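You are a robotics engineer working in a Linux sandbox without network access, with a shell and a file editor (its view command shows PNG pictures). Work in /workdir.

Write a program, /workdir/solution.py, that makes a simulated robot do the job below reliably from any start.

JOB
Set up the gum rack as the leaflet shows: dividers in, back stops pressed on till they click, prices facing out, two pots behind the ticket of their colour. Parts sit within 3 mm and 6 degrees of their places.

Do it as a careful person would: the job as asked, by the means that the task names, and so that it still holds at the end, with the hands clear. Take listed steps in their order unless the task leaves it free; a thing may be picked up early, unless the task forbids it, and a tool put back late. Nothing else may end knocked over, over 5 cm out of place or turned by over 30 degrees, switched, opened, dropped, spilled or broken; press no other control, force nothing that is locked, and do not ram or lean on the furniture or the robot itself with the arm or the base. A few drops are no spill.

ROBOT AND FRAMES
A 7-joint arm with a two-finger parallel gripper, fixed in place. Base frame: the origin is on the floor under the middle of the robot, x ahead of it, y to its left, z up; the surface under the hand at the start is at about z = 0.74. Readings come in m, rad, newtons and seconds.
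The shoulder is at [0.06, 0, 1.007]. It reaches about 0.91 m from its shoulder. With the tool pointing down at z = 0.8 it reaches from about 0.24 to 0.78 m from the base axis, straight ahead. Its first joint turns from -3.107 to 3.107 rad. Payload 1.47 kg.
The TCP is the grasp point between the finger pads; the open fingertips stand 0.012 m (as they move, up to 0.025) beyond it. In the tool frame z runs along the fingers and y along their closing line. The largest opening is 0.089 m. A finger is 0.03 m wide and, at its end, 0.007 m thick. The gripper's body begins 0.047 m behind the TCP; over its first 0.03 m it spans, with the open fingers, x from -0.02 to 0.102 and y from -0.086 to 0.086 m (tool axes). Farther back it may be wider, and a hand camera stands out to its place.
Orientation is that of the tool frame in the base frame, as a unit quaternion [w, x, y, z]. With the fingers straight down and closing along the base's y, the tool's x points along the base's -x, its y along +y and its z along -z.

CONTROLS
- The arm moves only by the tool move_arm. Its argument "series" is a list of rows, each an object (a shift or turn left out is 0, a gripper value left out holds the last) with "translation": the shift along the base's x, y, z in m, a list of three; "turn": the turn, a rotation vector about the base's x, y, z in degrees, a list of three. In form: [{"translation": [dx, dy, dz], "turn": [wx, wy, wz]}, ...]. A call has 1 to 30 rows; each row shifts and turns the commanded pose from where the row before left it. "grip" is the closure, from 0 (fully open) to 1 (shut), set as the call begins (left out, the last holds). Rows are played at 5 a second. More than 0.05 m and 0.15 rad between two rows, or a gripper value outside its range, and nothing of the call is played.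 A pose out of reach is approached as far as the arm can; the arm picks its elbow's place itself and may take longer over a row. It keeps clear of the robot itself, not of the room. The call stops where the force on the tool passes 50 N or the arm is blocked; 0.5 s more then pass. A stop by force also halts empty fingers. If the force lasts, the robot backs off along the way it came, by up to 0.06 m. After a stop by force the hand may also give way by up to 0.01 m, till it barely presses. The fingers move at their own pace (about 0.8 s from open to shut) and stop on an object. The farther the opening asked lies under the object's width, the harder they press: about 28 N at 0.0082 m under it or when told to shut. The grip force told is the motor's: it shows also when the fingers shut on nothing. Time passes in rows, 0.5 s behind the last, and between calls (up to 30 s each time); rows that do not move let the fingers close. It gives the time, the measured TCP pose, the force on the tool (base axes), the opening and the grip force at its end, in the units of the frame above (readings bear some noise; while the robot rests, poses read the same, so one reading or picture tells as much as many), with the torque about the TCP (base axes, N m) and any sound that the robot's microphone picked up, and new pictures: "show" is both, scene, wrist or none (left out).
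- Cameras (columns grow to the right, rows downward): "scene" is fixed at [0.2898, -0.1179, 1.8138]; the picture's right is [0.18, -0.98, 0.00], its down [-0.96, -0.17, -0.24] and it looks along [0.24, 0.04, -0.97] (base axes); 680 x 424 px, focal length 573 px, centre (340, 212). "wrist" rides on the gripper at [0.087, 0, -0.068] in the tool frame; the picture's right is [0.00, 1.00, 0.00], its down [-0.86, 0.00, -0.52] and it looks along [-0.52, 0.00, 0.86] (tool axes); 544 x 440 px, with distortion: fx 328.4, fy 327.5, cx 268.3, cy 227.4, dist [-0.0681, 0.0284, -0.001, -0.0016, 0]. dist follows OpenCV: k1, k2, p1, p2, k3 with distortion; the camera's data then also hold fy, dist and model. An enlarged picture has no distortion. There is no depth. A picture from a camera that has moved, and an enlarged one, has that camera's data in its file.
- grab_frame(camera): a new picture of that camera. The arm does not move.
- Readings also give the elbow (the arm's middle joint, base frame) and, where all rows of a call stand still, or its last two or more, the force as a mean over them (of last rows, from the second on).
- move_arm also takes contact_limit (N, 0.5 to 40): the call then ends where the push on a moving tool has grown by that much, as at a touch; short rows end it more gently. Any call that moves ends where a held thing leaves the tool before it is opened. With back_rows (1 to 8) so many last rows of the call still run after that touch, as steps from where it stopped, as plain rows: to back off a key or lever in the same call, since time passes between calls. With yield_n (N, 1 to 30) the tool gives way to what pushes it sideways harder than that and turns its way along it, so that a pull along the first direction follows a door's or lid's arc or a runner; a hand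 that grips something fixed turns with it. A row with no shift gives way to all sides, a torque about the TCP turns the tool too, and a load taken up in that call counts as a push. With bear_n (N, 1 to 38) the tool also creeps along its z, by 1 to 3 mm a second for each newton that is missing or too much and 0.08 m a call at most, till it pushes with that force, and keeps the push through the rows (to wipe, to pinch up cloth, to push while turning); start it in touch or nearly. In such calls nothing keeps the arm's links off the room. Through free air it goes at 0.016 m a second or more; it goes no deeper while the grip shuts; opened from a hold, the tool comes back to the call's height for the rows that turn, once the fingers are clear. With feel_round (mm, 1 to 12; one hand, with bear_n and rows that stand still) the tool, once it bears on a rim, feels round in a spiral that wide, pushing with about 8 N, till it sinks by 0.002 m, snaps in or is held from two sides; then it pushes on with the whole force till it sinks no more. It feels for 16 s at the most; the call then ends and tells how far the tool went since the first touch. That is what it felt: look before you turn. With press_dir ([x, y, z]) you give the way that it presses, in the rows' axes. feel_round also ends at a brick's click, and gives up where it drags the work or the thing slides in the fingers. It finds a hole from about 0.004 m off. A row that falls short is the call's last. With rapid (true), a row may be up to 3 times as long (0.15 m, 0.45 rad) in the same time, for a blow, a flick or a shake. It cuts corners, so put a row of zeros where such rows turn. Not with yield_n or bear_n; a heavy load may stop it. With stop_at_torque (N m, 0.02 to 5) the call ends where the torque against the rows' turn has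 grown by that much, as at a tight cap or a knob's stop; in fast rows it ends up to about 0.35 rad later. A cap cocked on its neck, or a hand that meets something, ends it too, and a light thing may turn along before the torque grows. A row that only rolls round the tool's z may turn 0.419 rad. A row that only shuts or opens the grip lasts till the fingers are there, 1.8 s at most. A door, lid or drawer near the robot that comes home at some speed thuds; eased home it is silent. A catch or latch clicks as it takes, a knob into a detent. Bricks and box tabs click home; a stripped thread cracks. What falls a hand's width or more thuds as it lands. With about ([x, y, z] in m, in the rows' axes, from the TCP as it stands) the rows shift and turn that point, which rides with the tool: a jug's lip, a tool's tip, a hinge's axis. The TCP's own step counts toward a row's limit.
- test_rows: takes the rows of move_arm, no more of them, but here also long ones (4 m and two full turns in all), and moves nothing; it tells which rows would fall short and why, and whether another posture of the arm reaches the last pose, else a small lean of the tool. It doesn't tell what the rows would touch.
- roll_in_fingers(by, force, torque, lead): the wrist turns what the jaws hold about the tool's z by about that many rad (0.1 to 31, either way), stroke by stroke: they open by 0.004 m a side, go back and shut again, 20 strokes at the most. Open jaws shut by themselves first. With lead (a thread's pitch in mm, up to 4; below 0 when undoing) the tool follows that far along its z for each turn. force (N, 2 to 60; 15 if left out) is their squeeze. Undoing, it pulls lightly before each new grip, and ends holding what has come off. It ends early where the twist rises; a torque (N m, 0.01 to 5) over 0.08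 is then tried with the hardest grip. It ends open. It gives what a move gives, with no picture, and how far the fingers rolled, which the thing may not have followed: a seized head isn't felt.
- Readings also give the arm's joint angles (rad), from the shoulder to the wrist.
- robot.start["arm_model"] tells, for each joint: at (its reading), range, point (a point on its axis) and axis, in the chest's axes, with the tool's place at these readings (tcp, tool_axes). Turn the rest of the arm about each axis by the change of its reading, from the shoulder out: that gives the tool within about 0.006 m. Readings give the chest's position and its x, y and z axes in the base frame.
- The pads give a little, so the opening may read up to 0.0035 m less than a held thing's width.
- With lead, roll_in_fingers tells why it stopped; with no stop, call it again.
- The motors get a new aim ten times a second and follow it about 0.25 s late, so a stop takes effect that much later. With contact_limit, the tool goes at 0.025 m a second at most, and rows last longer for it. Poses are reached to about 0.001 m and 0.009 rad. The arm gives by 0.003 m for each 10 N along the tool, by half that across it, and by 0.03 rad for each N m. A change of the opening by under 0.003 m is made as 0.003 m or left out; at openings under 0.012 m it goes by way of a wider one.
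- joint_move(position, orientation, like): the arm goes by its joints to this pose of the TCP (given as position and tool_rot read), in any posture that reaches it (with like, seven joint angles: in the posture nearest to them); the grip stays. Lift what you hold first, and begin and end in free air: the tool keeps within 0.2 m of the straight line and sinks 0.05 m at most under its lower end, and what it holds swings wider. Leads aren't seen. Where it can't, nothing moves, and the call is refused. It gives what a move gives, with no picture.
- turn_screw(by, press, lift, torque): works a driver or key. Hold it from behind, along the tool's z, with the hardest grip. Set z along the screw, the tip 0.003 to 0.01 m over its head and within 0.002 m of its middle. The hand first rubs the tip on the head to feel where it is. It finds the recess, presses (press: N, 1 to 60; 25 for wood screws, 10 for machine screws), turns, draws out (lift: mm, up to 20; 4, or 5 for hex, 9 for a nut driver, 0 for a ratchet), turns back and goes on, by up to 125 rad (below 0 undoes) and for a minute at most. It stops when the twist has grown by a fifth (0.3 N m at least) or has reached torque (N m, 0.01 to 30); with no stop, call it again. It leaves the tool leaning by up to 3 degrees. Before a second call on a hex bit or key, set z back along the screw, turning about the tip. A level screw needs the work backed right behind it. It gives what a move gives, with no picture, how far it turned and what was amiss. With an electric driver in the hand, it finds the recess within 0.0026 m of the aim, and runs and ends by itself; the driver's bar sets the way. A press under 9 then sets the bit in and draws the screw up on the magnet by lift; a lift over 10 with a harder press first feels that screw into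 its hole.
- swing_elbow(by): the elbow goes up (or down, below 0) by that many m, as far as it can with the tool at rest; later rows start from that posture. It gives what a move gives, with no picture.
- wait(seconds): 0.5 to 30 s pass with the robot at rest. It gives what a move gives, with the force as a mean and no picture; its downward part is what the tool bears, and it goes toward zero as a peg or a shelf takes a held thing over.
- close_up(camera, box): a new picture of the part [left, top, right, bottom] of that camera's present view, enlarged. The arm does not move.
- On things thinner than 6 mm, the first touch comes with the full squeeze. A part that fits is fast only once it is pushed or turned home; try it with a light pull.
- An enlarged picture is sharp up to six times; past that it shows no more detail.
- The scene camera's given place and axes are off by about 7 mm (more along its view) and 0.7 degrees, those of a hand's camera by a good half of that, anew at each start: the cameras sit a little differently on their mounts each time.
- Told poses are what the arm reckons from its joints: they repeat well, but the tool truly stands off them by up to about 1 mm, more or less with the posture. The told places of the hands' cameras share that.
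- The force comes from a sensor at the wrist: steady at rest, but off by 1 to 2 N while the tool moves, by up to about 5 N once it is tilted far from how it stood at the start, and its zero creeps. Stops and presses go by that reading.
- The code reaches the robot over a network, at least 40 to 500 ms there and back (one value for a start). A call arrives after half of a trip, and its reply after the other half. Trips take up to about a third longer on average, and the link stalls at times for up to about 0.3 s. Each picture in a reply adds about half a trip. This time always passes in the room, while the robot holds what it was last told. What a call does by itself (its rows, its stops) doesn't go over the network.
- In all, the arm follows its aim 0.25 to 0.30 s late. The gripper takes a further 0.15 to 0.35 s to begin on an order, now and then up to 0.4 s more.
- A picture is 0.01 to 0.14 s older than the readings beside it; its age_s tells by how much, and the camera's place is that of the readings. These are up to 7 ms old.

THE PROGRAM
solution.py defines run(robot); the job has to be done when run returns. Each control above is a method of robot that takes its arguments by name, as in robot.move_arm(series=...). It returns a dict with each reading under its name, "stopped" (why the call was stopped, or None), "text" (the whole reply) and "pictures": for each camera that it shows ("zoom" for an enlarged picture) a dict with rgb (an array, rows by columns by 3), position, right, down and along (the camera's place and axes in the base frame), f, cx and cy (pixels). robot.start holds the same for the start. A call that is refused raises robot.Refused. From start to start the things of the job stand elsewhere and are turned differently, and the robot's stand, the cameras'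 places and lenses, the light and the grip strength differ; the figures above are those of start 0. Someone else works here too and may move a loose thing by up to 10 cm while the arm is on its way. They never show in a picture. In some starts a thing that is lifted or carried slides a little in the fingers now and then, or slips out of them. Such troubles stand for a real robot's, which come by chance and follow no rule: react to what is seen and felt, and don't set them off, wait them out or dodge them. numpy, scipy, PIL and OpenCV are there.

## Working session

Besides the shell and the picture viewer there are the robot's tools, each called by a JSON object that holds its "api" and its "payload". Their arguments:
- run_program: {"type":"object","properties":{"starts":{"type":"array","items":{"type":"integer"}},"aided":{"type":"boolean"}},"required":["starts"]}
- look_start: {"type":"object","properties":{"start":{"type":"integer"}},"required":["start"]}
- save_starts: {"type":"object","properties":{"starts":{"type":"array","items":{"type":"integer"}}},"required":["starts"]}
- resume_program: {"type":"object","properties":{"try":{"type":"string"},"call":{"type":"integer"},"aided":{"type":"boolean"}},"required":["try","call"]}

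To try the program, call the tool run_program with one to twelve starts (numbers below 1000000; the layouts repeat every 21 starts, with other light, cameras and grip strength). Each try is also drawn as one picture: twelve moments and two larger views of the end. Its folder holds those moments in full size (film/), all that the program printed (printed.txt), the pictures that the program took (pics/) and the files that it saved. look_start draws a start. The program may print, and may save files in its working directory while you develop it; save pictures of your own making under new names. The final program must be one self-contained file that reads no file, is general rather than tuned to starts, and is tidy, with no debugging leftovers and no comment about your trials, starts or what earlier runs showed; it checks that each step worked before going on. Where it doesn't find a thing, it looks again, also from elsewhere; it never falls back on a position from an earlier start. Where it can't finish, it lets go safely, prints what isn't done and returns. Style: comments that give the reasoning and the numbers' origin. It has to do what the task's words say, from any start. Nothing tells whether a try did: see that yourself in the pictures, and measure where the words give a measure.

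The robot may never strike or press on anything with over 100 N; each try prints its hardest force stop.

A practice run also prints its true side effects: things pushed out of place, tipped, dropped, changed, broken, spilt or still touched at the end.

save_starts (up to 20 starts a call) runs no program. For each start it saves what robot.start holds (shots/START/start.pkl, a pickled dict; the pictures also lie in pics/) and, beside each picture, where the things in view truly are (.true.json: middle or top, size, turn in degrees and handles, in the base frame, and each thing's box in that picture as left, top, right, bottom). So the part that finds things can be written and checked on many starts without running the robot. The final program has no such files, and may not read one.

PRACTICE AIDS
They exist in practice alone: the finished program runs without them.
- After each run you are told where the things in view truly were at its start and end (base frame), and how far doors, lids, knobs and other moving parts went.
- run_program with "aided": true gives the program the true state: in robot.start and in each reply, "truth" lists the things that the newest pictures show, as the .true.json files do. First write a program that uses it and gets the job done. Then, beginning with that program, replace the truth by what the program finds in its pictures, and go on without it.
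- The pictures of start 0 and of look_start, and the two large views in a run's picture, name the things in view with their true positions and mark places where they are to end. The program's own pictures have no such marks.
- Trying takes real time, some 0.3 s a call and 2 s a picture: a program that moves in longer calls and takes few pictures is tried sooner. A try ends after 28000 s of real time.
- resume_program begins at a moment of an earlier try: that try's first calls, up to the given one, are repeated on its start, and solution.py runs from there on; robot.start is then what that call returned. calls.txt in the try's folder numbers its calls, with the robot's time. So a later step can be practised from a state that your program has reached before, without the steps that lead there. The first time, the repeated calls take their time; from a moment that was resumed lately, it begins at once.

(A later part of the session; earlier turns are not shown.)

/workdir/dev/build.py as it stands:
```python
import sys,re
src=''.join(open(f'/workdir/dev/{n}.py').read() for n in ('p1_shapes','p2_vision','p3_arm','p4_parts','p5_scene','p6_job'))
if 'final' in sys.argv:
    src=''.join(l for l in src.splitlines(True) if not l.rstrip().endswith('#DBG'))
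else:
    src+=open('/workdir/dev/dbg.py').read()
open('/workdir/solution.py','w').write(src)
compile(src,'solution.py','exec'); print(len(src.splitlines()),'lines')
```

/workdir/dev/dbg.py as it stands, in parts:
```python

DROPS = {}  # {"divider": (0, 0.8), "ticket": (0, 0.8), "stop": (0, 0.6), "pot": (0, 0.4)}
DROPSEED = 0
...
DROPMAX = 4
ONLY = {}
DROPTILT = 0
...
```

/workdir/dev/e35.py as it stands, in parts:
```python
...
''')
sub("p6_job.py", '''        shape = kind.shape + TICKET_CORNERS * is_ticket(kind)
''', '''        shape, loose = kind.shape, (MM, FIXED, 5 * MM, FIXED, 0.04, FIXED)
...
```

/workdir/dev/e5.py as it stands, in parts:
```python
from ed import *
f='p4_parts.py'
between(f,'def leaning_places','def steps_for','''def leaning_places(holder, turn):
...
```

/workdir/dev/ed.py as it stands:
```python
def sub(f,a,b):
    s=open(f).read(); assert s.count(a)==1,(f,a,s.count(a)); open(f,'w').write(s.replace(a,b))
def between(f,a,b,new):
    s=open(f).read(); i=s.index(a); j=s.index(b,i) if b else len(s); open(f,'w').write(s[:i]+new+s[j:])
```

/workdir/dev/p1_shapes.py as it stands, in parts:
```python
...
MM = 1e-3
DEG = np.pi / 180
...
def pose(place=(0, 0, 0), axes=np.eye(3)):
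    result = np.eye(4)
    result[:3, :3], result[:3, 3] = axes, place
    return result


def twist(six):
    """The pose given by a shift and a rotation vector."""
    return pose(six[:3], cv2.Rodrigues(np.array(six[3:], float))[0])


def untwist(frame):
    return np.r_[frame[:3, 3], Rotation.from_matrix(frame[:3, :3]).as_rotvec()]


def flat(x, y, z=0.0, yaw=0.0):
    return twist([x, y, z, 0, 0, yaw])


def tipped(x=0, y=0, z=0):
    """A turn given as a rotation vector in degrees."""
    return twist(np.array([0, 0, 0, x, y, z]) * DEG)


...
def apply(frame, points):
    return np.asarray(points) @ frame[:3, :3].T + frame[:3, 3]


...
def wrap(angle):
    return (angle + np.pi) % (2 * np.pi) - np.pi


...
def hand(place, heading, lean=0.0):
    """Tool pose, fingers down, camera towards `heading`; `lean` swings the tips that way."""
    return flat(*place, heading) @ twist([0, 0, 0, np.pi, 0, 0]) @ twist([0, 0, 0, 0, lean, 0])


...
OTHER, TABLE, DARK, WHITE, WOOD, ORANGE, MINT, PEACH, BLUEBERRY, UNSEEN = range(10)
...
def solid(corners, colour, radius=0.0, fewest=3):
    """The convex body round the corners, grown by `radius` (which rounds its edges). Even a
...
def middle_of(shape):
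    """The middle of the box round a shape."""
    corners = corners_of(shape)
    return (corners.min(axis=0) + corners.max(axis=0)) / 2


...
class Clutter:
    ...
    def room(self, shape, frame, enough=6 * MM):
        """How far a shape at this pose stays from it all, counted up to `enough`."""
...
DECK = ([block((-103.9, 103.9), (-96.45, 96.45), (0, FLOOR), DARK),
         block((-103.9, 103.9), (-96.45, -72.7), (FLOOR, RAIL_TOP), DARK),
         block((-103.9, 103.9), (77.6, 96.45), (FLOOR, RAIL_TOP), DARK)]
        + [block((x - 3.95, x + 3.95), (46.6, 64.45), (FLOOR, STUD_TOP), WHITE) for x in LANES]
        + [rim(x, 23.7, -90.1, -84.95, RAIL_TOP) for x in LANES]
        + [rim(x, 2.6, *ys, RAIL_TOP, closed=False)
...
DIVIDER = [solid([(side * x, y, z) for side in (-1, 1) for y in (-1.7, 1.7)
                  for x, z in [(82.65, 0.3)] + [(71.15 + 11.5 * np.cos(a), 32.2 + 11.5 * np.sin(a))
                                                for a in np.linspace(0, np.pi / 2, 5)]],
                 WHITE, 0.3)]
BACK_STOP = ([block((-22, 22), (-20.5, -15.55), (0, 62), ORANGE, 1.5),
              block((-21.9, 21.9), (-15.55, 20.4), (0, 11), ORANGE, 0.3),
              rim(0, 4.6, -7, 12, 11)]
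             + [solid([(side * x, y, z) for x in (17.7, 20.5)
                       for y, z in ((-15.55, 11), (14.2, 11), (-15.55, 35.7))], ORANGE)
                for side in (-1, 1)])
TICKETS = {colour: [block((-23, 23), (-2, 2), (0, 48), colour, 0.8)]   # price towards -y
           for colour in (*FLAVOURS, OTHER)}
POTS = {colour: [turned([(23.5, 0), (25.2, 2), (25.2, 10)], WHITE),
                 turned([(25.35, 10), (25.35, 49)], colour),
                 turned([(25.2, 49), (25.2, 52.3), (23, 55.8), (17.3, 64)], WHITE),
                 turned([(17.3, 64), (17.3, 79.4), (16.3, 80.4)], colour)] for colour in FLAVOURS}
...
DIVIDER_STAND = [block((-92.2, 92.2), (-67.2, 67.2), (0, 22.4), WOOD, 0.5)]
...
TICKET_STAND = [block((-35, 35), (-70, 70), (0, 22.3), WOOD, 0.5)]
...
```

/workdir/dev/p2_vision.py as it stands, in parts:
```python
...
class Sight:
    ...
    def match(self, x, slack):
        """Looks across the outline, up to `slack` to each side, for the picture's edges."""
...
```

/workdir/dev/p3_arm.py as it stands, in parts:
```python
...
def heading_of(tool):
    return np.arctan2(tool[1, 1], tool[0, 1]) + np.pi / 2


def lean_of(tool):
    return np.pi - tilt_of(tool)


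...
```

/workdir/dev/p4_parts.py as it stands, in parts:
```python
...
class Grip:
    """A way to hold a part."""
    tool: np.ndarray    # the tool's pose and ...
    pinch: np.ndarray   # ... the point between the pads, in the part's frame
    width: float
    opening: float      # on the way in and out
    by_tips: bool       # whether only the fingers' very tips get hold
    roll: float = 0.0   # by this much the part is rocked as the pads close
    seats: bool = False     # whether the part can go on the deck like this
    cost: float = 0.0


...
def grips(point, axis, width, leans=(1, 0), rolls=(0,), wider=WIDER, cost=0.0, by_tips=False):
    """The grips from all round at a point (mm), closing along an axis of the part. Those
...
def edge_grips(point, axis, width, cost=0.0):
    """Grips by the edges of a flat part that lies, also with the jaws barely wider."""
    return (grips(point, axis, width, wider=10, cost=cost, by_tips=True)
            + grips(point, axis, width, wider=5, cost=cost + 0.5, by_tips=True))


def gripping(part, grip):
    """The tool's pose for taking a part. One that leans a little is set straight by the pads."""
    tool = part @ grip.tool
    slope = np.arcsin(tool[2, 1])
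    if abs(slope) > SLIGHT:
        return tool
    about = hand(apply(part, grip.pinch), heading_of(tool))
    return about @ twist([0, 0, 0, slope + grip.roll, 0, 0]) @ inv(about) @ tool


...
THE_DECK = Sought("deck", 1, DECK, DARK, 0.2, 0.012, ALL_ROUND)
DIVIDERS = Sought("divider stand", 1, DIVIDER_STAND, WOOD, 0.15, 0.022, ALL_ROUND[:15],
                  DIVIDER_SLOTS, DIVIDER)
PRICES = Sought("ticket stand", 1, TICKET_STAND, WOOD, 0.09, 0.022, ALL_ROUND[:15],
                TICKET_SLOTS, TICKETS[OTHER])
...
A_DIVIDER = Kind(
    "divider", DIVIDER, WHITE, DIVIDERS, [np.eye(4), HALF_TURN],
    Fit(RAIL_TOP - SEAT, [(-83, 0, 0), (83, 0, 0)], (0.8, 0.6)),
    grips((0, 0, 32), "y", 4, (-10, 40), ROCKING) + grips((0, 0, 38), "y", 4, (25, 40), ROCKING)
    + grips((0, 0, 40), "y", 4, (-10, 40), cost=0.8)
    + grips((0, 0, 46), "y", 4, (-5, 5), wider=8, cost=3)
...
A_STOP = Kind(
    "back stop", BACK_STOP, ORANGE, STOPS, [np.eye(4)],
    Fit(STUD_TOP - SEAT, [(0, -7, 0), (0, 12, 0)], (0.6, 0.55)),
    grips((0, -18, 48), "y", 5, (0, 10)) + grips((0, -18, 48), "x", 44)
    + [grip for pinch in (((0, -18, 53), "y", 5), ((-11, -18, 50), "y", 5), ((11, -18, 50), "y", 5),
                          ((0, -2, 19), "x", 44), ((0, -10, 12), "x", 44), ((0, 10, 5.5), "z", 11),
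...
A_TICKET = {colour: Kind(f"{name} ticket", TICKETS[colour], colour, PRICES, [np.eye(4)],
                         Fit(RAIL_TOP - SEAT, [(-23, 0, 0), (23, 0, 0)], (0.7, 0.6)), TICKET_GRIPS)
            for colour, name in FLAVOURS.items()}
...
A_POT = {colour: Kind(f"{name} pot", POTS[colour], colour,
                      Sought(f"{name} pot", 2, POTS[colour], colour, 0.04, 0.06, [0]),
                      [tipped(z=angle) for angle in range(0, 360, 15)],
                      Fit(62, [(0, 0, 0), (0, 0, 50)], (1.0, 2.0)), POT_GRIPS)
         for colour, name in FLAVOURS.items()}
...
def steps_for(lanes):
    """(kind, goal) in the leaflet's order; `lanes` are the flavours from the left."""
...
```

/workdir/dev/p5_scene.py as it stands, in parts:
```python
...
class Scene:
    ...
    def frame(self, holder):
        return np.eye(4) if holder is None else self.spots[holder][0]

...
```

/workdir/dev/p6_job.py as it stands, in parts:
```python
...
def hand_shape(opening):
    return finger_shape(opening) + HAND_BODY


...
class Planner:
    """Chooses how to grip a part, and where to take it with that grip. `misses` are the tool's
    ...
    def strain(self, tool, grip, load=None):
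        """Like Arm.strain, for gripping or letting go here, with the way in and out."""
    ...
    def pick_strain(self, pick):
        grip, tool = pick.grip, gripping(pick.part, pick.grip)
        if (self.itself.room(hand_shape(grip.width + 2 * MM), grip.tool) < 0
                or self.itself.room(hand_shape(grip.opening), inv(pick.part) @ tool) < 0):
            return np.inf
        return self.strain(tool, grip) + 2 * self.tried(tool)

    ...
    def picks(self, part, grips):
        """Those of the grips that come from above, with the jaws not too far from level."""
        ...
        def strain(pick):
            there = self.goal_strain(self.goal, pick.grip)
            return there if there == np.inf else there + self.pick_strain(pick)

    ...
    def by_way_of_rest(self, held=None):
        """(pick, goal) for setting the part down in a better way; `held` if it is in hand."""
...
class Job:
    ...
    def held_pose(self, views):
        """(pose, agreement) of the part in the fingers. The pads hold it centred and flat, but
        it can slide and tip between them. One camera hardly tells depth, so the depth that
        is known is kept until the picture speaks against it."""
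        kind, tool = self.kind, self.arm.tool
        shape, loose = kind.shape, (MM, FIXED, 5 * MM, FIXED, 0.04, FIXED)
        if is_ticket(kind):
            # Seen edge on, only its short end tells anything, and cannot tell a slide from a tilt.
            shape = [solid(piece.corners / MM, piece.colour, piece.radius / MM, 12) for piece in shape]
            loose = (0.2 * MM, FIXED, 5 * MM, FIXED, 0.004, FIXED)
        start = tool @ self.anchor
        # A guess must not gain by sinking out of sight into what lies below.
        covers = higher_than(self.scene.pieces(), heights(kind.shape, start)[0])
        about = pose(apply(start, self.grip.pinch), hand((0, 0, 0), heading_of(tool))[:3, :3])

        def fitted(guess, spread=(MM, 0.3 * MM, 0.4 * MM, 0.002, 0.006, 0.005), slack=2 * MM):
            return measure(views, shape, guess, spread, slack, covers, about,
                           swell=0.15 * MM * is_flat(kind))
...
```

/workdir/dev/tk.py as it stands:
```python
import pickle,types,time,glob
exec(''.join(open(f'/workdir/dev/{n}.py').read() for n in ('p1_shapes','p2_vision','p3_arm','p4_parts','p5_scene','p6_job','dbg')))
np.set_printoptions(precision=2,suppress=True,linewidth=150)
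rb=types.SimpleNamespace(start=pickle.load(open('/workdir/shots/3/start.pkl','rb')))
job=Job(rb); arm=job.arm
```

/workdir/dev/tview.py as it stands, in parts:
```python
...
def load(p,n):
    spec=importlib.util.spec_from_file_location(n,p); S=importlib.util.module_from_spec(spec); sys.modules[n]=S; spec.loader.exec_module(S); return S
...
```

```bash
cd /workdir/dev && grep -B3 -A1 "^DRAG" ../runs/029_start19/log.txt | grep "by rest" | head -4; cat > tlane.py <<'EOF'
exec(open('/workdir/dev/tk.py').read())
import sys
KINDS={k.name:k for k in [A_DIVIDER,A_STOP,*A_TICKET.values(),*A_POT.values()]}
shapes = [DECK, DIVIDER, BACK_STOP, DIVIDER_STAND, TICKET_STAND, *TICKETS.values(), *POTS.values()]
log=lambda *a:None
d=pickle.load(open('/workdir/runs/029_start19/stray002.pkl','rb')); kind=KINDS[d['name']]
arm.level=d['level']; arm.leaflet=d['leaflet']; scene=job.scene
things=[(shapes[i],p) for i,p in d['things']]; scene.things=lambda:things
for s,p in things:
    if s is DECK: scene.spots[THE_DECK]=[p]
    if s is DIVIDER_STAND: scene.spots[DIVIDERS]=[p]
    if s is TICKET_STAND: scene.spots[PRICES]=[p]
deck=scene.frame(THE_DECK)
scene.bare_spots=lambda near,r:[flat(0.42,-0.28,arm.level),flat(0.5,0.42,arm.level)]
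part=twist(np.r_[0.5114,0.0144,0.7521,np.array([-50.8,-92.4,92.4])*DEG])
print(untwist(inv(deck)@part)*[1e3,1e3,1e3,57,57,57], apply(inv(deck)@part,middle_of(kind.shape))*1e3)
goal=[g for k,g in steps_for([MINT,PEACH,BLUEBERRY]) if k is kind][0]
P=Planner(scene,kind,part,goal)
for pick in P.picks(part,kind.grips):
    g=pick.grip
    if g.by_tips:
        tool=gripping(part,g)
        print(round(g.width*1e3),round(g.opening*1e3),round(lean_of(tool)/DEG),round(wrap(heading_of(tool))/DEG),P.pick_strain(pick),'arm',arm.strain(tool,[]),[round(P.clutter.room([pc],tool)*1e3,1) for pc in hand_shape(g.opening)]) if g.opening-g.width<0.006 else 0
EOF
OMP_NUM_THREADS=1 python3 tlane.py
```

```text
  by rest inf 200 None
  by rest inf 200 None
  by rest inf 200 None
  by rest inf 200 None
[ 69.45 -52.5   12.46 -88.98 -11.72  11.68] [ 63.24 -29.31  12.45]
46 51 10 -148 inf arm 0.24044708182384486 [np.float64(-2.0), np.float64(-4.3), np.float64(-7.6), np.float64(-3.1), np.float64(-4.6), np.float64(-7.4), 6.0, np.float64(-2.9), 6.0]
46 51 5 -148 inf arm 0.12386896438153328 [np.float64(-1.2), np.float64(-3.5), np.float64(-7.4), np.float64(-3.1), np.float64(-3.8), np.float64(-7.2), 6.0, np.float64(2.6), 6.0]
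46 51 0 -148 inf arm 0.16448207157920136 [np.float64(-2.7), np.float64(-2.7), np.float64(-7.3), np.float64(-2.7), np.float64(-2.9), np.float64(-7.1), 6.0, 6.0, 6.0]
46 51 5 -148 inf arm 0.23972734100994786 [np.float64(-3.2), np.float64(-4.3), np.float64(-7.4), np.float64(-2.7), np.float64(-4.2), np.float64(-7.0), 6.0, 6.0, 6.0]
46 51 10 -148 inf arm 0.31928756091931515 [np.float64(-3.2), np.float64(-5.8), np.float64(-7.7), np.float64(-2.7), np.float64(-5.4), np.float64(-7.6), 6.0, 6.0, 6.0]
46 51 10 32 inf arm 0.0 [np.float64(-2.7), np.float64(-5.4), np.float64(-7.6), np.float64(-3.2), np.float64(-5.8), np.float64(-7.7), 6.0, 6.0, 6.0]
46 51 5 32 inf arm 0.0 [np.float64(-2.7), np.float64(-4.2), np.float64(-7.0), np.float64(-3.2), np.float64(-4.3), np.float64(-7.4), 6.0, 6.0, 6.0]
46 51 0 32 inf arm 0.0 [np.float64(-2.7), np.float64(-2.9), np.float64(-7.1), np.float64(-2.7), np.float64(-2.7), np.float64(-7.3), 6.0, 6.0, 6.0]
46 51 5 32 inf arm 0.041709843785797535 [np.float64(-3.1), np.float64(-3.8), np.float64(-7.2), np.float64(-1.2), np.float64(-3.5), np.float64(-7.4), 6.0, 6.0, 6.0]
46 51 10 32 inf arm 0.23551064487129697 [np.float64(-3.1), np.float64(-4.6), np.float64(-7.4), np.float64(-2.0), np.float64(-4.3), np.float64(-7.6), 6.0, 6.0, 6.0]
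48 53 10 122 inf arm 0.09867196570791713 [np.float64(-0.1), np.float64(-0.6), np.float64(-3.1), np.float64(2.2), np.float64(5.7), np.float64(1.4), np.float64(5.3), 6.0, 6.0]
48 53 5 122 inf arm 0.020764576729654472 [np.float64(-2.7), np.float64(-2.2), np.float64(-5.2), np.float64(2.4), np.float64(5.1), np.float64(4.4), 6.0, 6.0, 6.0]
48 53 0 122 inf arm 0.0 [np.float64(2.6), 6.0, np.float64(-1.8), np.float64(2.6), np.float64(3.9), np.float64(-3.8), 6.0, 6.0, 6.0]
48 53 5 122 inf arm 0.0 [np.float64(2.4), 6.0, np.float64(3.0), np.float64(-2.7), np.float64(-4.3), np.float64(-5.4), 6.0, 6.0, 6.0]
48 53 10 122 inf arm 0.015647265790173562 [np.float64(2.3), 6.0, np.float64(3.2), np.float64(-2.1), np.float64(-1.6), np.float64(-3.5), np.float64(5.3), 6.0, 6.0]
48 53 10 -58 inf arm 0.0 [np.float64(-2.1), np.float64(-1.6), np.float64(-3.5), np.float64(2.3), 6.0, np.float64(3.2), np.float64(5.3), np.float64(4.6), 6.0]
48 53 5 -58 inf arm 0.0 [np.float64(-2.7), np.float64(-4.3), np.float64(-5.4), np.float64(2.4), 6.0, np.float64(3.0), 6.0, 6.0, 6.0]
48 53 0 -58 inf arm 0.0 [np.float64(2.6), np.float64(3.9), np.float64(-3.8), np.float64(2.6), 6.0, np.float64(-1.8), 6.0, 6.0, 6.0]
48 53 5 -58 inf arm 0.02081461272046146 [np.float64(2.4), np.float64(5.1), np.float64(4.4), np.float64(-2.7), np.float64(-2.2), np.float64(-5.2), 6.0, 6.0, 6.0]
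48 53 10 -58 inf arm 0.09878585044667089 [np.float64(2.2), np.float64(5.7), np.float64(1.4), np.float64(-0.1), np.float64(-0.6), np.float64(-3.1), np.float64(5.3), 6.0, 6.0]
```

```bash
cd /workdir && python3 - <<'EOF'
import glob,re,numpy as np
for f in sorted(glob.glob('runs/0*/log.txt')):
    L=open(f).read().splitlines(); src=None; deck=None; t0=0; t=0; forced=False
    for l in L:
        m=re.match(r"      t ([\d.]+)",l)
        if m: t=float(m.group(1))
        m=re.match(r"take (.*?) <(\S+) (\S+) (\S+)\|",l)
        if m: src=np.array([float(m.group(2)),float(m.group(3))]); forced=False
        if l.startswith("  gripped"): t0=t
        if l.startswith("DROP") or l.startswith("FORCED"): forced=True
        m=re.match(r"  deck <(\S+) (\S+) ",l)
        if m: deck=np.array([float(m.group(1)),float(m.group(2))])
        m=re.match(r"TROUBLE SLIP (.*?) <(\S+) (\S+) (\S+)\|",l)
        if m and not forced and src is not None:
            p=np.array([float(m.group(2)),float(m.group(3))])
            print(f[5:-8],m.group(1)[-7:],"src %.0f"%np.linalg.norm(p-src),"deck %.0f"%(np.linalg.norm(p-deck) if deck is not None else -1),"z",m.group(4)[:3],"dt %.0f"%(t-t0))
EOF
sed -n '/^def dbg_drop/,/^def /p' dev/dbg.py | cut -c1-190
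```

```text
011_start21 ck stop src 50 deck 412 z 845 dt 3
011_start23 ck stop src 63 deck 447 z 843 dt 3
011_start23 ck stop src 74 deck 494 z 768 dt 8
011_start23 ck stop src 8 deck 498 z 844 dt 3
011_start25 divider src 237 deck 30 z 773 dt 9
011_start26 ck stop src 49 deck 440 z 843 dt 3
011_start29 ck stop src 14 deck 489 z 852 dt 4
012_start22  ticket src 256 deck 267 z 845 dt 5
013_start42 rry pot src 2 deck 272 z 844 dt 3
013_start43 int pot src 1 deck 223 z 759 dt 2
013_start43 ach pot src 5 deck 264 z 845 dt 3
013_start46 ck stop src 651 deck 227 z 820 dt 114
013_start46 ck stop src 48 deck 434 z 844 dt 4
013_start46 ck stop src 82 deck 26 z 845 dt 5
013_start46 ck stop src 180 deck 117 z 845 dt 82
013_start48 ach pot src 1 deck 394 z 845 dt 3
014_start43 int pot src 1 deck 398 z 760 dt 2
014_start46  ticket src 141 deck 162 z 844 dt 5
014_start52  ticket src 324 deck 351 z 843 dt 5
015_start63  ticket src 164 deck 24 z 884 dt 23
015_start64 divider src 350 deck 303 z 987 dt 378
015_start64 divider src 1 deck 230 z 759 dt 2
015_start64 divider src 506 deck 302 z 109 dt 227
015_start64 divider src 503 deck 247 z 988 dt 325
015_start65 ck stop src 85 deck 447 z 844 dt 3
015_start65  ticket src 142 deck 215 z 867 dt 12
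015_start67 divider src 237 deck 133 z 108 dt 622
016_start66 divider src 458 deck 564 z 105 dt 206
016_start66 divider src 292 deck 285 z 847 dt 5
017_start63 divider src 588 deck -1 z 779 dt 10
017_start63 divider src 55 deck 193 z 749 dt 18
018_start73 ck stop src 32 deck -1 z 844 dt 4
019_start84 int pot src 51 deck 130 z 844 dt 4
020_start90  ticket src 250 deck 245 z 845 dt 5
020_start90  ticket src 70 deck 249 z 846 dt 4
020_start90  ticket src 161 deck 241 z 845 dt 8
021_start92  ticket src 321 deck 387 z 847 dt 7
021_start92  ticket src 67 deck 505 z 882 dt 5
022_start67 divider src 48 deck 353 z 845 dt 3
022_start67 divider src 48 deck 232 z 847 dt 4
024_start129 ck stop src 46 deck 343 z 843 dt 4
026_start12 divider src 246 deck -1 z 844 dt 5
027_start138  ticket src 33 deck 191 z 845 dt 4
030_start216 rry pot src 20 deck 291 z 844 dt 3
030_start216 ach pot src 45 deck 173 z 843 dt 4
def dbg_drop(job, goal):
    """Forced drops for testing: DROPS maps the number of a take to how it is dropped."""
    DBG["takes"] = DBG.get("takes", 0) + 1
    key = job.kind.name.split()[-1]
    done = DBG.setdefault("dropped", {}).setdefault(key, [])
    if key not in DROPS or job.goal in done or len(done) >= DROPMAX or job.last is None: return
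    DBG["count" + key] = DBG.get("count" + key, 0) + 1
    rng = np.random.default_rng(int(abs(job.arm.tool[0, 3]) * 1e5) + DROPSEED + DBG["takes"])
    if DROPMAX == 1 and rng.random() > 0.5 and DBG["count" + key] < 3: return
    done.append(job.goal)
    arm = job.arm
    a, b = arm.aloft(arm.tool), arm.aloft(job.over(goal, 0))
    t = rng.uniform(*np.sqrt(DROPS[key])) ** 2
    mid = a.copy(); mid[:3, 3] = a[:3, 3] * (1 - t) + b[:3, 3] * t
    mid = arm.within_reach(mid)
    if DROPTILT: mid = pose(mid[:3, 3]) @ tipped(*rng.uniform(-DROPTILT, DROPTILT, 2)) @ pose(axes=mid[:3, :3])
    job.traces = [goal] + job.traces[-1:]
    arm.follow([a, arm.aloft(mid)])
    log("FORCED DROP", key, t, arm.tool)
    arm.load = []
    step = np.r_[unit(b[:3, 3] - a[:3, 3]) * 0.012, 0, 0, 0]
    arm.play([step] * 4, grip=float(1 - (arm.opening + 0.012) / FULL_OPENING))
    raise Slipped("forced")
def dbg_steps(steps):
```

```bash
cd /workdir/dev && sed -n '/^def dbg_steps/,/^def /p' dbg.py | cut -c1-200; cat > e36.py <<'EOF'
from ed import sub
sub("p6_job.py", '''            shape = [solid(piece.corners / MM, piece.colour, piece.radius / MM, 12) for piece in shape]
''', '''            shape = [solid(shape[0].corners / MM, kind.colour, shape[0].radius / MM, fewest=12)]
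''')
sub("p4_parts.py", '''    roll: float = 0.0   # by this much the part is rocked as the pads close
''', '''    roll: float = 0.0   # by this much the part is rocked as the pads close ...
    slew: float = 0.0   # ... or turned on the ground, in degrees
''')
sub("p4_parts.py", '''    """Grips by the edges of a flat part that lies, also with the jaws barely wider."""
    return (grips(point, axis, width, wider=10, cost=cost, by_tips=True)
            + grips(point, axis, width, wider=5, cost=cost + 0.5, by_tips=True))
''', '''    """Grips by the edges of a flat part that lies; for tight places also with the jaws barely
    wider, or askew, for which the 30 mm wide fingers need 6 mm more."""
    return [replace(grip, slew=slew)
            for wider, slew, more in ((10, 0, 0), (5, 0, 0.5), (11, -10, 3), (11, 10, 3))
            for grip in grips(point, axis, width, wider=wider, cost=cost + more, by_tips=True)]
''')
sub("p4_parts.py", '''    tool = part @ grip.tool
    slope = np.arcsin(tool[2, 1])
''', '''    pinch = pose(apply(part, grip.pinch))
    tool = pinch @ tipped(z=grip.slew) @ inv(pinch) @ part @ grip.tool
    slope = np.arcsin(tool[2, 1])
''')
sub("p4_parts.py", '''    about = hand(apply(part, grip.pinch), heading_of(tool))
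''', '''    about = hand(pinch[:3, 3], heading_of(tool))
''')
EOF
python3 e36.py && python3 build.py && sed -i 's/if g.opening-g.width<0.006 else 0/if P.pick_strain(pick)<np.inf else 0/' tlane.py && cat >> tlane.py <<'EOF'
t=time.time(); pick,goal=P.by_way_of_rest(); print(pick and (pick.grip.slew,pick.grip.width),goal and goal.holder and goal.holder.name,time.time()-t)
EOF
OMP_NUM_THREADS=1 python3 tlane.py | sed 's/np.float64//g'
```

```text
def dbg_steps(steps):
    if not ONLY: return steps
    return [s for k, n in ONLY.items() for s in [s for s in steps if s[0].name.split()[-1] == k][:n]]
def dbg_fake(job, part):
2471 lines
[ 69.45 -52.5   12.46 -88.98 -11.72  11.68] [ 63.24 -29.31  12.45]
48 59 0 112 0.16522895417149316 arm 0.0 [(3.8), 6.0, (4.8), (3.8), (5.7), (2.3), 6.0, 6.0, 6.0]
48 59 0 -68 0.16522895417151867 arm 0.0 [(3.8), (5.7), (2.3), (3.8), 6.0, (4.8), 6.0, 6.0, 6.0]
(-10, 0.048) divider stand 2.782382011413574
```

```bash
cd /workdir/dev && mkdir -p old/v031 && cp p*.py dbg.py old/v031/ && sed -i 's/^DROPS = {}/DROPS = {"ticket": (0.8, 1.0)}/; s/^ONLY = {}/ONLY = {"divider": 4, "stop": 3, "ticket": 3}/' dbg.py && python3 build.py && head -9 dbg.py | cut -c1-80
```

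```text
2471 lines


DROPS = {"ticket": (0.8, 1.0)}  # {"divider": (0, 0.8), "ticket": (0, 0.8), "sto
DROPSEED = 0
FAKE = False
DROPMAX = 4
ONLY = {"divider": 4, "stop": 3, "ticket": 3}
DROPTILT = 0
DBG = {"n": 0, "save": False, "log": None, "tag": ""}
```

{"api": "run_program", "payload": {"starts": [145,150,159], "aided": true}}

```text
start 145: the program ran to its end; ended at 1765 s after 848 calls; force stops 0; side effects: none; picture: runs/031_start145/film.png
truly, at the start (base frame, m): lane deck middle [0.482, -0.068, 0.752], turned 107.0 degrees; lane divider middle [0.549, 0.194, 0.772], turned -91.0 degrees; lane divider middle [0.549, 0.16, 0.772], turned -91.0 degrees; lane divider middle [0.548, 0.126, 0.772], turned -91.0 degrees; lane divider middle [0.548, 0.092, 0.772], turned -91.0 degrees; mint price ticket middle [0.603, 0.279, 0.774], turned -82.0 degrees; mint gum pot middle [0.689, -0.456, 0.78], turned -176.0 degrees; mint gum pot middle [0.5, -0.241, 0.78], turned -9.0 degrees; peach price ticket middle [0.651, 0.286, 0.774], turned -82.0 degrees; peach gum pot middle [0.692, -0.306, 0.78], turned 17.0 degrees; peach gum pot middle [0.581, -0.495, 0.78], turned -81.0 degrees; blueberry price ticket middle [0.556, 0.273, 0.774], turned -82.0 degrees; blueberry gum pot middle [0.605, -0.38, 0.78], turned 50.0 degrees; blueberry gum pot middle [0.462, -0.359, 0.78], turned 32.0 degrees; back stop middle [0.408, 0.37, 0.771], turned -109.0 degrees; back stop middle [0.783, 0.353, 0.771], turned -108.0 degrees
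truly, at the end (base frame, m): lane deck middle [0.483, -0.067, 0.752], turned 108.0 degrees; lane divider middle [0.452, 0.021, 0.773], turned -72.0 degrees; lane divider middle [0.471, -0.039, 0.773], turned 108.0 degrees; lane divider middle [0.49, -0.097, 0.773], turned 108.0 degrees; lane divider middle [0.509, -0.157, 0.773], turned -72.0 degrees; mint price ticket middle [0.53, -0.117, 0.753], turned -75.0 degrees; mint gum pot middle [0.689, -0.456, 0.78], turned -176.0 degrees; mint gum pot middle [0.5, -0.241, 0.78], turned -9.0 degrees; peach price ticket middle [0.651, 0.286, 0.774], turned -82.0 degrees; peach gum pot middle [0.692, -0.306, 0.78], turned 17.0 degrees; peach gum pot middle [0.581, -0.495, 0.78], turned -81.0 degrees; blueberry price ticket middle [0.556, 0.272, 0.774], turned -82.0 degrees; blueberry gum pot middle [0.605, -0.38, 0.78], turned 50.0 degrees; blueberry gum pot middle [0.462, -0.359, 0.78], turned 32.0 degrees; back stop middle [0.451, -0.143, 0.782], turned 108.0 degrees; back stop middle [0.413, -0.025, 0.782], turned 108.0 degrees
slip divider [ 0.374 -0.389  0.845] 
slip mint ticket [ 0.581 -0.137  0.845] thud
Not done: mint ticket, peach ticket, blueberry ticket (the fingers did not close on the mint ticket).

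start 150: the program ran to its end; ended at 1395 s after 696 calls; force stops 0; side effects: none; picture: runs/031_start150/film.png
truly, at the start (base frame, m): lane deck middle [0.536, 0.022, 0.752], turned 171.0 degrees; lane divider middle [0.611, 0.273, 0.772], turned -87.0 degrees; lane divider middle [0.613, 0.239, 0.772], turned -87.0 degrees; lane divider middle [0.615, 0.205, 0.772], turned -87.0 degrees; lane divider middle [0.616, 0.171, 0.772], turned -87.0 degrees; mint price ticket middle [0.637, 0.374, 0.774], turned -94.0 degrees; mint gum pot middle [0.641, -0.403, 0.78], turned -22.0 degrees; mint gum pot middle [0.482, -0.14, 0.78], turned -34.0 degrees; peach price ticket middle [0.685, 0.371, 0.774], turned -94.0 degrees; peach gum pot middle [0.682, -0.184, 0.78], turned 2.0 degrees; peach gum pot middle [0.411, -0.269, 0.78], turned -33.0 degrees; blueberry price ticket middle [0.589, 0.377, 0.774], turned -94.0 degrees; blueberry gum pot middle [0.674, -0.305, 0.78], turned 53.0 degrees; blueberry gum pot middle [0.576, -0.224, 0.78], turned 32.0 degrees; back stop middle [0.496, 0.528, 0.771], turned -98.0 degrees; back stop middle [0.705, 0.492, 0.771], turned -103.0 degrees
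truly, at the end (base frame, m): lane deck middle [0.536, 0.022, 0.752], turned 171.0 degrees; lane divider middle [0.505, 0.025, 0.773], turned 171.0 degrees; lane divider middle [0.565, 0.016, 0.773], turned 171.0 degrees; lane divider middle [0.627, 0.006, 0.773], turned 171.0 degrees; mint price ticket middle [0.599, 0.028, 0.753], turned -9.0 degrees; mint gum pot middle [0.641, -0.403, 0.78], turned -22.0 degrees; mint gum pot middle [0.482, -0.14, 0.78], turned -34.0 degrees; peach price ticket middle [0.689, 0.371, 0.774], turned -93.0 degrees; peach gum pot middle [0.682, -0.184, 0.78], turned 2.0 degrees; peach gum pot middle [0.411, -0.269, 0.78], turned -33.0 degrees; blueberry price ticket middle [0.593, 0.376, 0.774], turned -93.0 degrees; blueberry gum pot middle [0.674, -0.305, 0.78], turned 53.0 degrees; blueberry gum pot middle [0.576, -0.224, 0.78], turned 32.0 degrees; back stop middle [0.589, -0.039, 0.782], turned 171.0 degrees; back stop middle [0.467, -0.021, 0.782], turned 172.0 degrees; back stop middle [0.528, -0.03, 0.782], turned 171.0 degrees
slip mint ticket [0.613 0.069 0.844] thud
slip mint ticket [0.596 0.015 0.761] thud
Not done: mint ticket, peach ticket, blueberry ticket (the hand does not get to the mint ticket).

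start 159: the program ran to its end; ended at 1326 s after 677 calls; force stops 0; side effects: none; picture: runs/031_start159/film.png
truly, at the start (base frame, m): lane deck middle [0.655, -0.016, 0.752], turned 101.0 degrees; lane divider middle [0.672, 0.242, 0.772], turned -90.0 degrees; lane divider middle [0.673, 0.208, 0.772], turned -90.0 degrees; lane divider middle [0.673, 0.174, 0.772], turned -90.0 degrees; lane divider middle [0.673, 0.14, 0.772], turned -90.0 degrees; mint price ticket middle [0.502, 0.339, 0.774], turned -104.0 degrees; mint gum pot middle [0.526, -0.454, 0.78], turned 6.0 degrees; mint gum pot middle [0.478, -0.139, 0.78], turned -107.0 degrees; peach price ticket middle [0.549, 0.328, 0.774], turned -104.0 degrees; peach gum pot middle [0.626, -0.221, 0.78], turned 35.0 degrees; peach gum pot middle [0.428, -0.288, 0.78], turned -39.0 degrees; blueberry price ticket middle [0.456, 0.35, 0.774], turned -104.0 degrees; blueberry gum pot middle [0.668, -0.329, 0.78], turned 15.0 degrees; blueberry gum pot middle [0.508, -0.324, 0.78], turned -6.0 degrees; back stop middle [0.484, 0.443, 0.771], turned -65.0 degrees; back stop middle [0.771, 0.382, 0.771], turned -69.0 degrees
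truly, at the end (base frame, m): lane deck middle [0.655, -0.016, 0.752], turned 101.0 degrees; lane divider middle [0.635, 0.074, 0.773], turned -79.0 degrees; lane divider middle [0.647, 0.013, 0.773], turned -79.0 degrees; lane divider middle [0.659, -0.046, 0.773], turned -79.0 degrees; lane divider middle [0.67, -0.108, 0.773], turned -79.0 degrees; mint price ticket middle [0.753, -0.06, 0.775], turned 101.0 degrees; mint gum pot middle [0.526, -0.454, 0.78], turned 6.0 degrees; peach price ticket middle [0.741, 0.0, 0.775], turned 101.0 degrees; peach gum pot middle [0.626, -0.221, 0.78], turned 35.0 degrees; peach gum pot middle [0.428, -0.288, 0.78], turned -39.0 degrees; blueberry price ticket middle [0.729, 0.062, 0.775], turned 100.0 degrees; blueberry gum pot middle [0.668, -0.329, 0.78], turned 15.0 degrees; blueberry gum pot middle [0.508, -0.324, 0.78], turned -6.0 degrees; back stop middle [0.591, 0.036, 0.782], turned 101.0 degrees; back stop middle [0.603, -0.025, 0.782], turned 100.0 degrees; back stop middle [0.614, -0.086, 0.782], turned 101.0 degrees
slip mint ticket [0.689 0.048 0.845] 
slip mint ticket [0.643 0.162 0.852] 
slip peach ticket [0.738 0.014 0.844] 
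slip blueberry ticket [0.719 0.072 0.843] 
The rack is set up.
```

```bash
cd /workdir && for r in 145 150; do echo "== $r"; awk '/FORCED DROP/{p=1} p' runs/031_start$r/log.txt | grep "^take\|^FOUND\|TROUBLE\|gripped\|at grasp\|^DRAG\|^PUSH\|hover\|^put" | sed 's/0\.00/0/g; s/\] \[.*$/]/; s/mint ticket/tk/' | cut -c1-135 | head -30; done
```

```text
== 145
TROUBLE SLIP tk <581.2 -136.6 845.0|-0.2 -0.4 -80.6> thud
FOUND tk <532.0 -110.8 754.3|55.5 57.6 83.8>
DRAG tk <554.6 -108.7 790.6|145.3 -106.3 -0.0> [-18.27 -8.13 0]
FOUND tk <531.8 -111.1 754.6|55.7 57.3 84.4>
DRAG tk <554.4 -109.0 793.2|167.8 -65.1 -0.0> [-18.27 -8.13 0]
FOUND tk <528.3 -113.9 754.1|56.8 59.6 83.7>
DRAG tk <551.2 -111.5 791.9|178.9 -20.1 -0.0> [-19.56 -4.16 0]
FOUND tk <509.0 -120.6 753.1|61.3 80.4 80.4>
DRAG tk <532.1 -114.3 778.5|178.2 25.7 0.0> [-18.27 -8.13 0]
FOUND tk <491.0 -129.1 754.0|61.4 80.3 80.3>
PUSH-NUDGE tk <557.8 -111.0 776.4|109.4 142.9 0.0> [-29.92 -8.10 0]
FOUND tk <491.5 -129.0 753.3|61.3 80.4 80.4>
take tk <491.5 -129.0 753.3|61.3 80.4 80.4> grip <0.0 21.2 24.0|-0.0 -127.3 127.3> 48.00 0 lean 0
  hover <491.2 -129.2 753.2|61.3 80.4 80.4> [-0.18 -0.12 -0.37 0.03 -0.06 -0.01] 0.95
  at grasp [-1.56 -0.19 -9.86 -0.38 2.80 -1.86]
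TROUBLE the hand does not get to the tk
FOUND tk <491.4 -129.0 753.6|61.3 80.5 80.5>
take tk <491.4 -129.0 753.6|61.3 80.5 80.5> grip <-0.0 21.2 24.0|90.0 0.0 0.0> 48.00 0 lean 0
  hover <491.0 -128.7 753.6|61.4 80.3 80.3> [0.33 -0.03 -0.36 -0.05 -3.27 -0] 1.00
  at grasp [-2.16 0.27 -7.96 1.59 -1.21 -1.05]
TROUBLE the hand does not get to the tk
FOUND tk <491.6 -129.2 753.4|61.4 80.4 80.4>
PUSH-NUDGE tk <558.3 -111.0 775.8|143.0 -109.3 -0.0> [-29.91 -8.16 0]
FOUND tk <491.1 -128.8 753.4|61.3 80.5 80.5>
take tk <491.1 -128.8 753.4|61.3 80.5 80.5> grip <0.0 21.2 24.0|-0.0 -127.3 127.3> 48.00 0 lean 0
  hover <491.6 -129.3 753.3|61.2 80.6 80.6> [-0.53 -0.18 0.30 -0 3.75 -0.02] 0.97
  at grasp [-0.43 0.11 -9.87 1.57 -1.22 -1.03]
TROUBLE the hand does not get to the tk
FOUND tk <491.4 -129.0 753.1|61.3 80.5 80.5>
take tk <491.4 -129.0 753.1|61.3 80.5 80.5> grip <-0.0 21.2 24.0|90.0 0.0 0.0> 48.00 0 lean 0
== 150
TROUBLE SLIP tk <613.3 69.3 844.2|4.7 -4.9 -93.0> thud
FOUND tk <603.5 80.6 751.9|89.8 -7.0 -7.0>
DRAG tk <599.7 56.8 777.3|179.4 -14.1 -0.0> [-4.18 -39.78 0]
FOUND tk <592.7 -3.8 752.5|9.4 122.7 122.7>
DRAG tk <596.3 19.9 777.9|178.9 -20.2 -0.0> [6.18 19.02 0]
FOUND tk <597.8 16.1 752.8|9.2 122.8 122.8>
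take tk <597.8 16.1 752.8|9.2 122.8 122.8> grip <0.0 21.2 24.0|-0.0 -127.3 127.3> 48.00 0 lean 0
  hover <597.8 15.8 752.8|9.0 122.9 122.9> [-0.10 -0.01 -0.20 -0.02 2.92 0.01] 1.00
  at grasp [-0.76 -0.41 -1.74 8.13 1.42 -2.06]
  gripped 46.70
TROUBLE SLIP tk <595.7 14.6 760.8|9.7 122.9 122.9> thud
FOUND tk <604.9 68.2 753.0|89.8 -6.9 -6.9>
DRAG tk <601.2 44.5 778.3|138.2 115.3 0.0> [-2.09 -19.89 0]
FOUND tk <602.0 47.7 753.1|89.8 -6.7 -6.7>
DRAG tk <598.5 24.0 778.4|140.3 112.7 0.0> [2.95 19.78 0]
FOUND tk <604.1 67.3 752.6|89.8 -6.9 -6.9>
take tk <604.1 67.3 752.6|89.8 -6.9 -6.9> grip <0.0 21.2 24.0|-0.0 -127.3 127.3> 48.00 0 lean 0
  hover <604.0 67.6 752.8|89.8 -7.0 -7.0> [-0.17 0.23 -0.23 0.01 -1.78 0.07] 1.00
  at grasp [-0.40 0.14 -1.75 4.13 1.62 -0.66]
  gripped 38.40
TROUBLE the fingers did not close on the tk
FOUND tk <603.7 65.9 752.4|89.8 -7.0 -7.0>
take tk <603.7 65.9 752.4|89.8 -7.0 -7.0> grip <0.0 21.2 24.0|-0.0 -127.3 127.3> 48.00 0 lean 0
  hover <603.7 65.5 752.6|89.8 -6.9 -6.9> [0.04 0.23 0.39 0.01 2.36 0.07] 1.00
  at grasp [-0.46 0.21 -0.40 -6.15 -1.61 -1.13]
  gripped 38.00
TROUBLE the fingers did not close on the tk
FOUND tk <605.4 70.6 752.5|89.8 -7.0 -7.0>
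DRAG tk <601.7 46.9 777.8|132.7 -121.7 -0.0> [-6.20 -39.52 0]
FOUND tk <599.9 31.2 753.1|89.8 -7.0 -7.0>
```

```bash
cd /workdir && ls dev | head -100 && cat dev/dbg.py | head -80 && wc -l dev/p*.py
```

```text
base.py
build.py
chk.py
chk2.py
col.py
core.py
dbg.py
deckshift.py
e1.py
e2.py
e3.py
e30.py
e31.py
e32.py
e33.py
e34.py
e35.py
e36.py
e4.py
e5.py
ed.py
ev.sh
fake.py
final_check.py
fitdeck.py
fitrest.py
fitstop.py
h1.pkl
h2.pkl
jstat.py
leaf.py
m.png
mont.py
o.txt
o1.txt
o2.txt
old
ortho.py
p1_shapes.py
p2_vision.py
p3_arm.py
p4_parts.py
p5_scene.py
p6_job.py
picsat.py
replay.py
s_fit001.jpg
s_fit002.jpg
s_fit003.jpg
s_fit004.jpg
s_fit005.jpg
s_fit006.jpg
s_fit007.jpg
s_fit008.jpg
s_fit009.jpg
s_fit010.jpg
s_fit011.jpg
s_fit012.jpg
s_fit013.jpg
s_fit014.jpg
s_fit015.jpg
s_fit016.jpg
s_fit017.jpg
s_fit018.jpg
s_fit019.jpg
s_fit020.jpg
s_fit021.jpg
s_fit022.jpg
s_fit023.jpg
s_fit024.jpg
s_fit025.jpg
s_fit026.jpg
s_fit027.jpg
s_fit028.jpg
s_fit029.jpg
s_fit030.jpg
showL.py
sum.sh
t1.py
t12.py
t12b.py
t13.py
t13b.py
t13c.py
t13m.py
t13n.py
t2.py
t3.py
t4.py
t5.py
t6.py
t7.py
tatt.py
tcmp.py
tcount.py
tcre.py
tdeck.py
theld2.py
theld3.py
theld4.py


DROPS = {"ticket": (0.8, 1.0)}  # {"divider": (0, 0.8), "ticket": (0, 0.8), "stop": (0, 0.6), "pot": (0, 0.4)}
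DROPSEED = 0
FAKE = False
DROPMAX = 4
ONLY = {"divider": 4, "stop": 3, "ticket": 3}
DROPTILT = 0
DBG = {"n": 0, "save": False, "log": None, "tag": ""}
def log(*a):
    def f(v):
        if isinstance(v, np.ndarray) and v.shape == (4, 4):
            u = untwist(v); return "<" + " ".join(f"{x*1e3:.1f}" for x in u[:3]) + "|" + " ".join(f"{x/DEG:.1f}" for x in u[3:]) + ">"
        if isinstance(v, np.ndarray): return "[" + " ".join(f"{x:.2f}" for x in v.ravel()) + "]"
        if isinstance(v, (float, np.floating)): return f"{v:.2f}"
        return str(v)
    s = " ".join(f(v) for v in a)
    if DBG["log"] is None: print(s)
    else: DBG["log"].write(s + "\n"); DBG["log"].flush()
def dbg_fit(sights, x, agreement):
    DBG["n"] += 1
    if DBG["log"] is not None or DBG["save"]:
        log("   fit", DBG["n"], x[:6] * 1e3, "agree", agreement, [len(s.points) for s in sights])
    if DBG["save"]:
        ims = []
        for s in sights:
            im = (255 * (s.view.rgb[:, :, ::-1] / 255) ** 0.7).astype(np.uint8); im = cv2.copyMakeBorder(im, 0, 600, 0, 0, 0)[:446].copy()
            ok = s.clear & (np.abs(s.misses(x)) < max(1.0, 0.3 * MM * s.scale))
            for u, o in zip(s.view.pixels(apply(s.place(x), s.points)), ok):
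                cv2.circle(im, tuple(np.round(u).astype(int).tolist()), 1, (0, 255, 0) if o else (0, 0, 255), -1)
            ims.append(im)
        cv2.imwrite(f"{DBG['tag']}fit{DBG['n']:03d}.jpg", np.hstack(ims), [1, 80])
def dbg_start(robot):
    DBG["log"] = open("log.txt", "w"); DBG["save"] = True; DBG["truth"] = []; DBG["deck"] = None
def dbg_reply(arm, reply):
    DBG["time"] = reply.get("time")
    if DBG["log"] is None: return
    t = reply.get("text", "")
    extra = {k: v for k, v in reply.items() if k not in ('stopped','text','time','position','tool_rot','contact_force','mean force','ft_torque','gripper_width','grip_force','joint angles','elbow','pictures','truth','stops so far','arm_model','chest position','chest axes') and 'joints allow' not in k}
    log("      t", reply.get("time"), np.array(reply["position"]) * 1e3, "w", reply["gripper_width"] * 1e3, "F", np.array(reply["contact_force"]), "j", np.array(reply["joint angles"]), reply.get("stopped") or "", extra or "")
def dbg_truth(reply):
    if reply.get("truth") is not None: DBG["truth"] = [t for t in reply["truth"] if isinstance(t, dict)]
def dbg_near(kind, frame):
    h = max(p.corners[:, 2].max() + p.radius for p in kind.shape if p.corners is not None)
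    c = apply(frame, (0, 0, h / 2)); key = kind.name.split()[-1]
    ts = [t for t in DBG.get("truth", []) if key in t["name"]]
    if not ts: return None
    t = min(ts, key=lambda t: norm(np.array(t["centre"]) - c))
    return (np.array(t["centre"]) - c) @ frame[:3, :3] * 1e3, t["yaw"], round(yaw_of(frame) / DEG, 1), t.get("tilt")
def dbg_cmp(kind, frame):
    r = dbg_near(kind, frame)
    if r: log("    truth-est", *r)
def dbg_seat(kind, seat):
    d = [t for t in DBG.get("truth", []) if t["name"] == "lane deck"]
    if d:
        r = dbg_near(kind, flat(*d[0]["centre"][:2], 0.74, d[0]["yaw"] * DEG) @ seat)
        if r: log("    truth-seat", *r)
def dbg_dump(kind, views, anchor, arm, scene, grip):
    if not DBG.get("dump", True): return
    import pickle
    DBG["k"] = DBG.get("k", 0) + 1
    pics = [dict(v.picture, rgb=cv2.imencode(".png", v.picture["rgb"])[1]) for v in views]
    pickle.dump(dict(name=kind.name, pics=pics, tool=arm.tool, w=arm.opening, mount=arm.mount, gain=[v.gain for v in views], anchor=anchor, pinch=grip.pinch, things=dbg_things(scene), truth=DBG["truth"]), open(f"held{DBG['k']:03d}.pkl", "wb"))
def dbg_things(scene):
    shapes = [DECK, DIVIDER, BACK_STOP, DIVIDER_STAND, TICKET_STAND, *TICKETS.values(), *POTS.values()]
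    return [([s is shape for s in shapes].index(True), p) for shape, p in scene.things()]
def dbg_shot(arm, tag):
    DBG["shot"] = DBG.get("shot", 0) + 1
    r = arm.robot.grab_frame(camera="wrist"); dbg_truth(r)
    log("  SHOT", tag, DBG["shot"], [(t["name"], t["centre"], t["yaw"], t.get("tilt")) for t in DBG["truth"] if norm(np.array(t["centre"]) - arm.tool[:3, 3]) < 0.07])
    cv2.imwrite(f"shot{DBG['shot']:03d}.jpg", r["pictures"]["wrist"]["rgb"][:, :, ::-1])
def dbg_stray(scene, kind, centre, known, views):
    import pickle
    DBG["s"] = DBG.get("s", 0) + 1
    pics = [dict(v.picture, rgb=cv2.imencode(".png", v.picture["rgb"])[1]) for v in views]
    shapes = [DECK, DIVIDER, BACK_STOP, DIVIDER_STAND, TICKET_STAND, *TICKETS.values(), *POTS.values()]
    index = lambda shape: [s is shape for s in shapes].index(True)
    pickle.dump(dict(name=kind.name, pics=pics, tools=[v.tool for v in views], w=scene.arm.opening, mount=scene.arm.mount, gain=[v.gain for v in views], centre=centre, level=scene.arm.level,
                     leaflet=scene.arm.leaflet, things=[(index(s), p) for s, p in scene.things()], truth=DBG["truth"]), open(f"stray{DBG['s']:03d}.pkl", "wb"))
    if views: cv2.imwrite(f"stray{DBG['s']:03d}.jpg", np.hstack([v.rgb[:, :, ::-1] for v in views]))
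   293 dev/p1_shapes.py
   422 dev/p2_vision.py
   311 dev/p3_arm.py
   252 dev/p4_parts.py
   347 dev/p5_scene.py
   723 dev/p6_job.py
     8 dev/picsat.py
  2356 total
```

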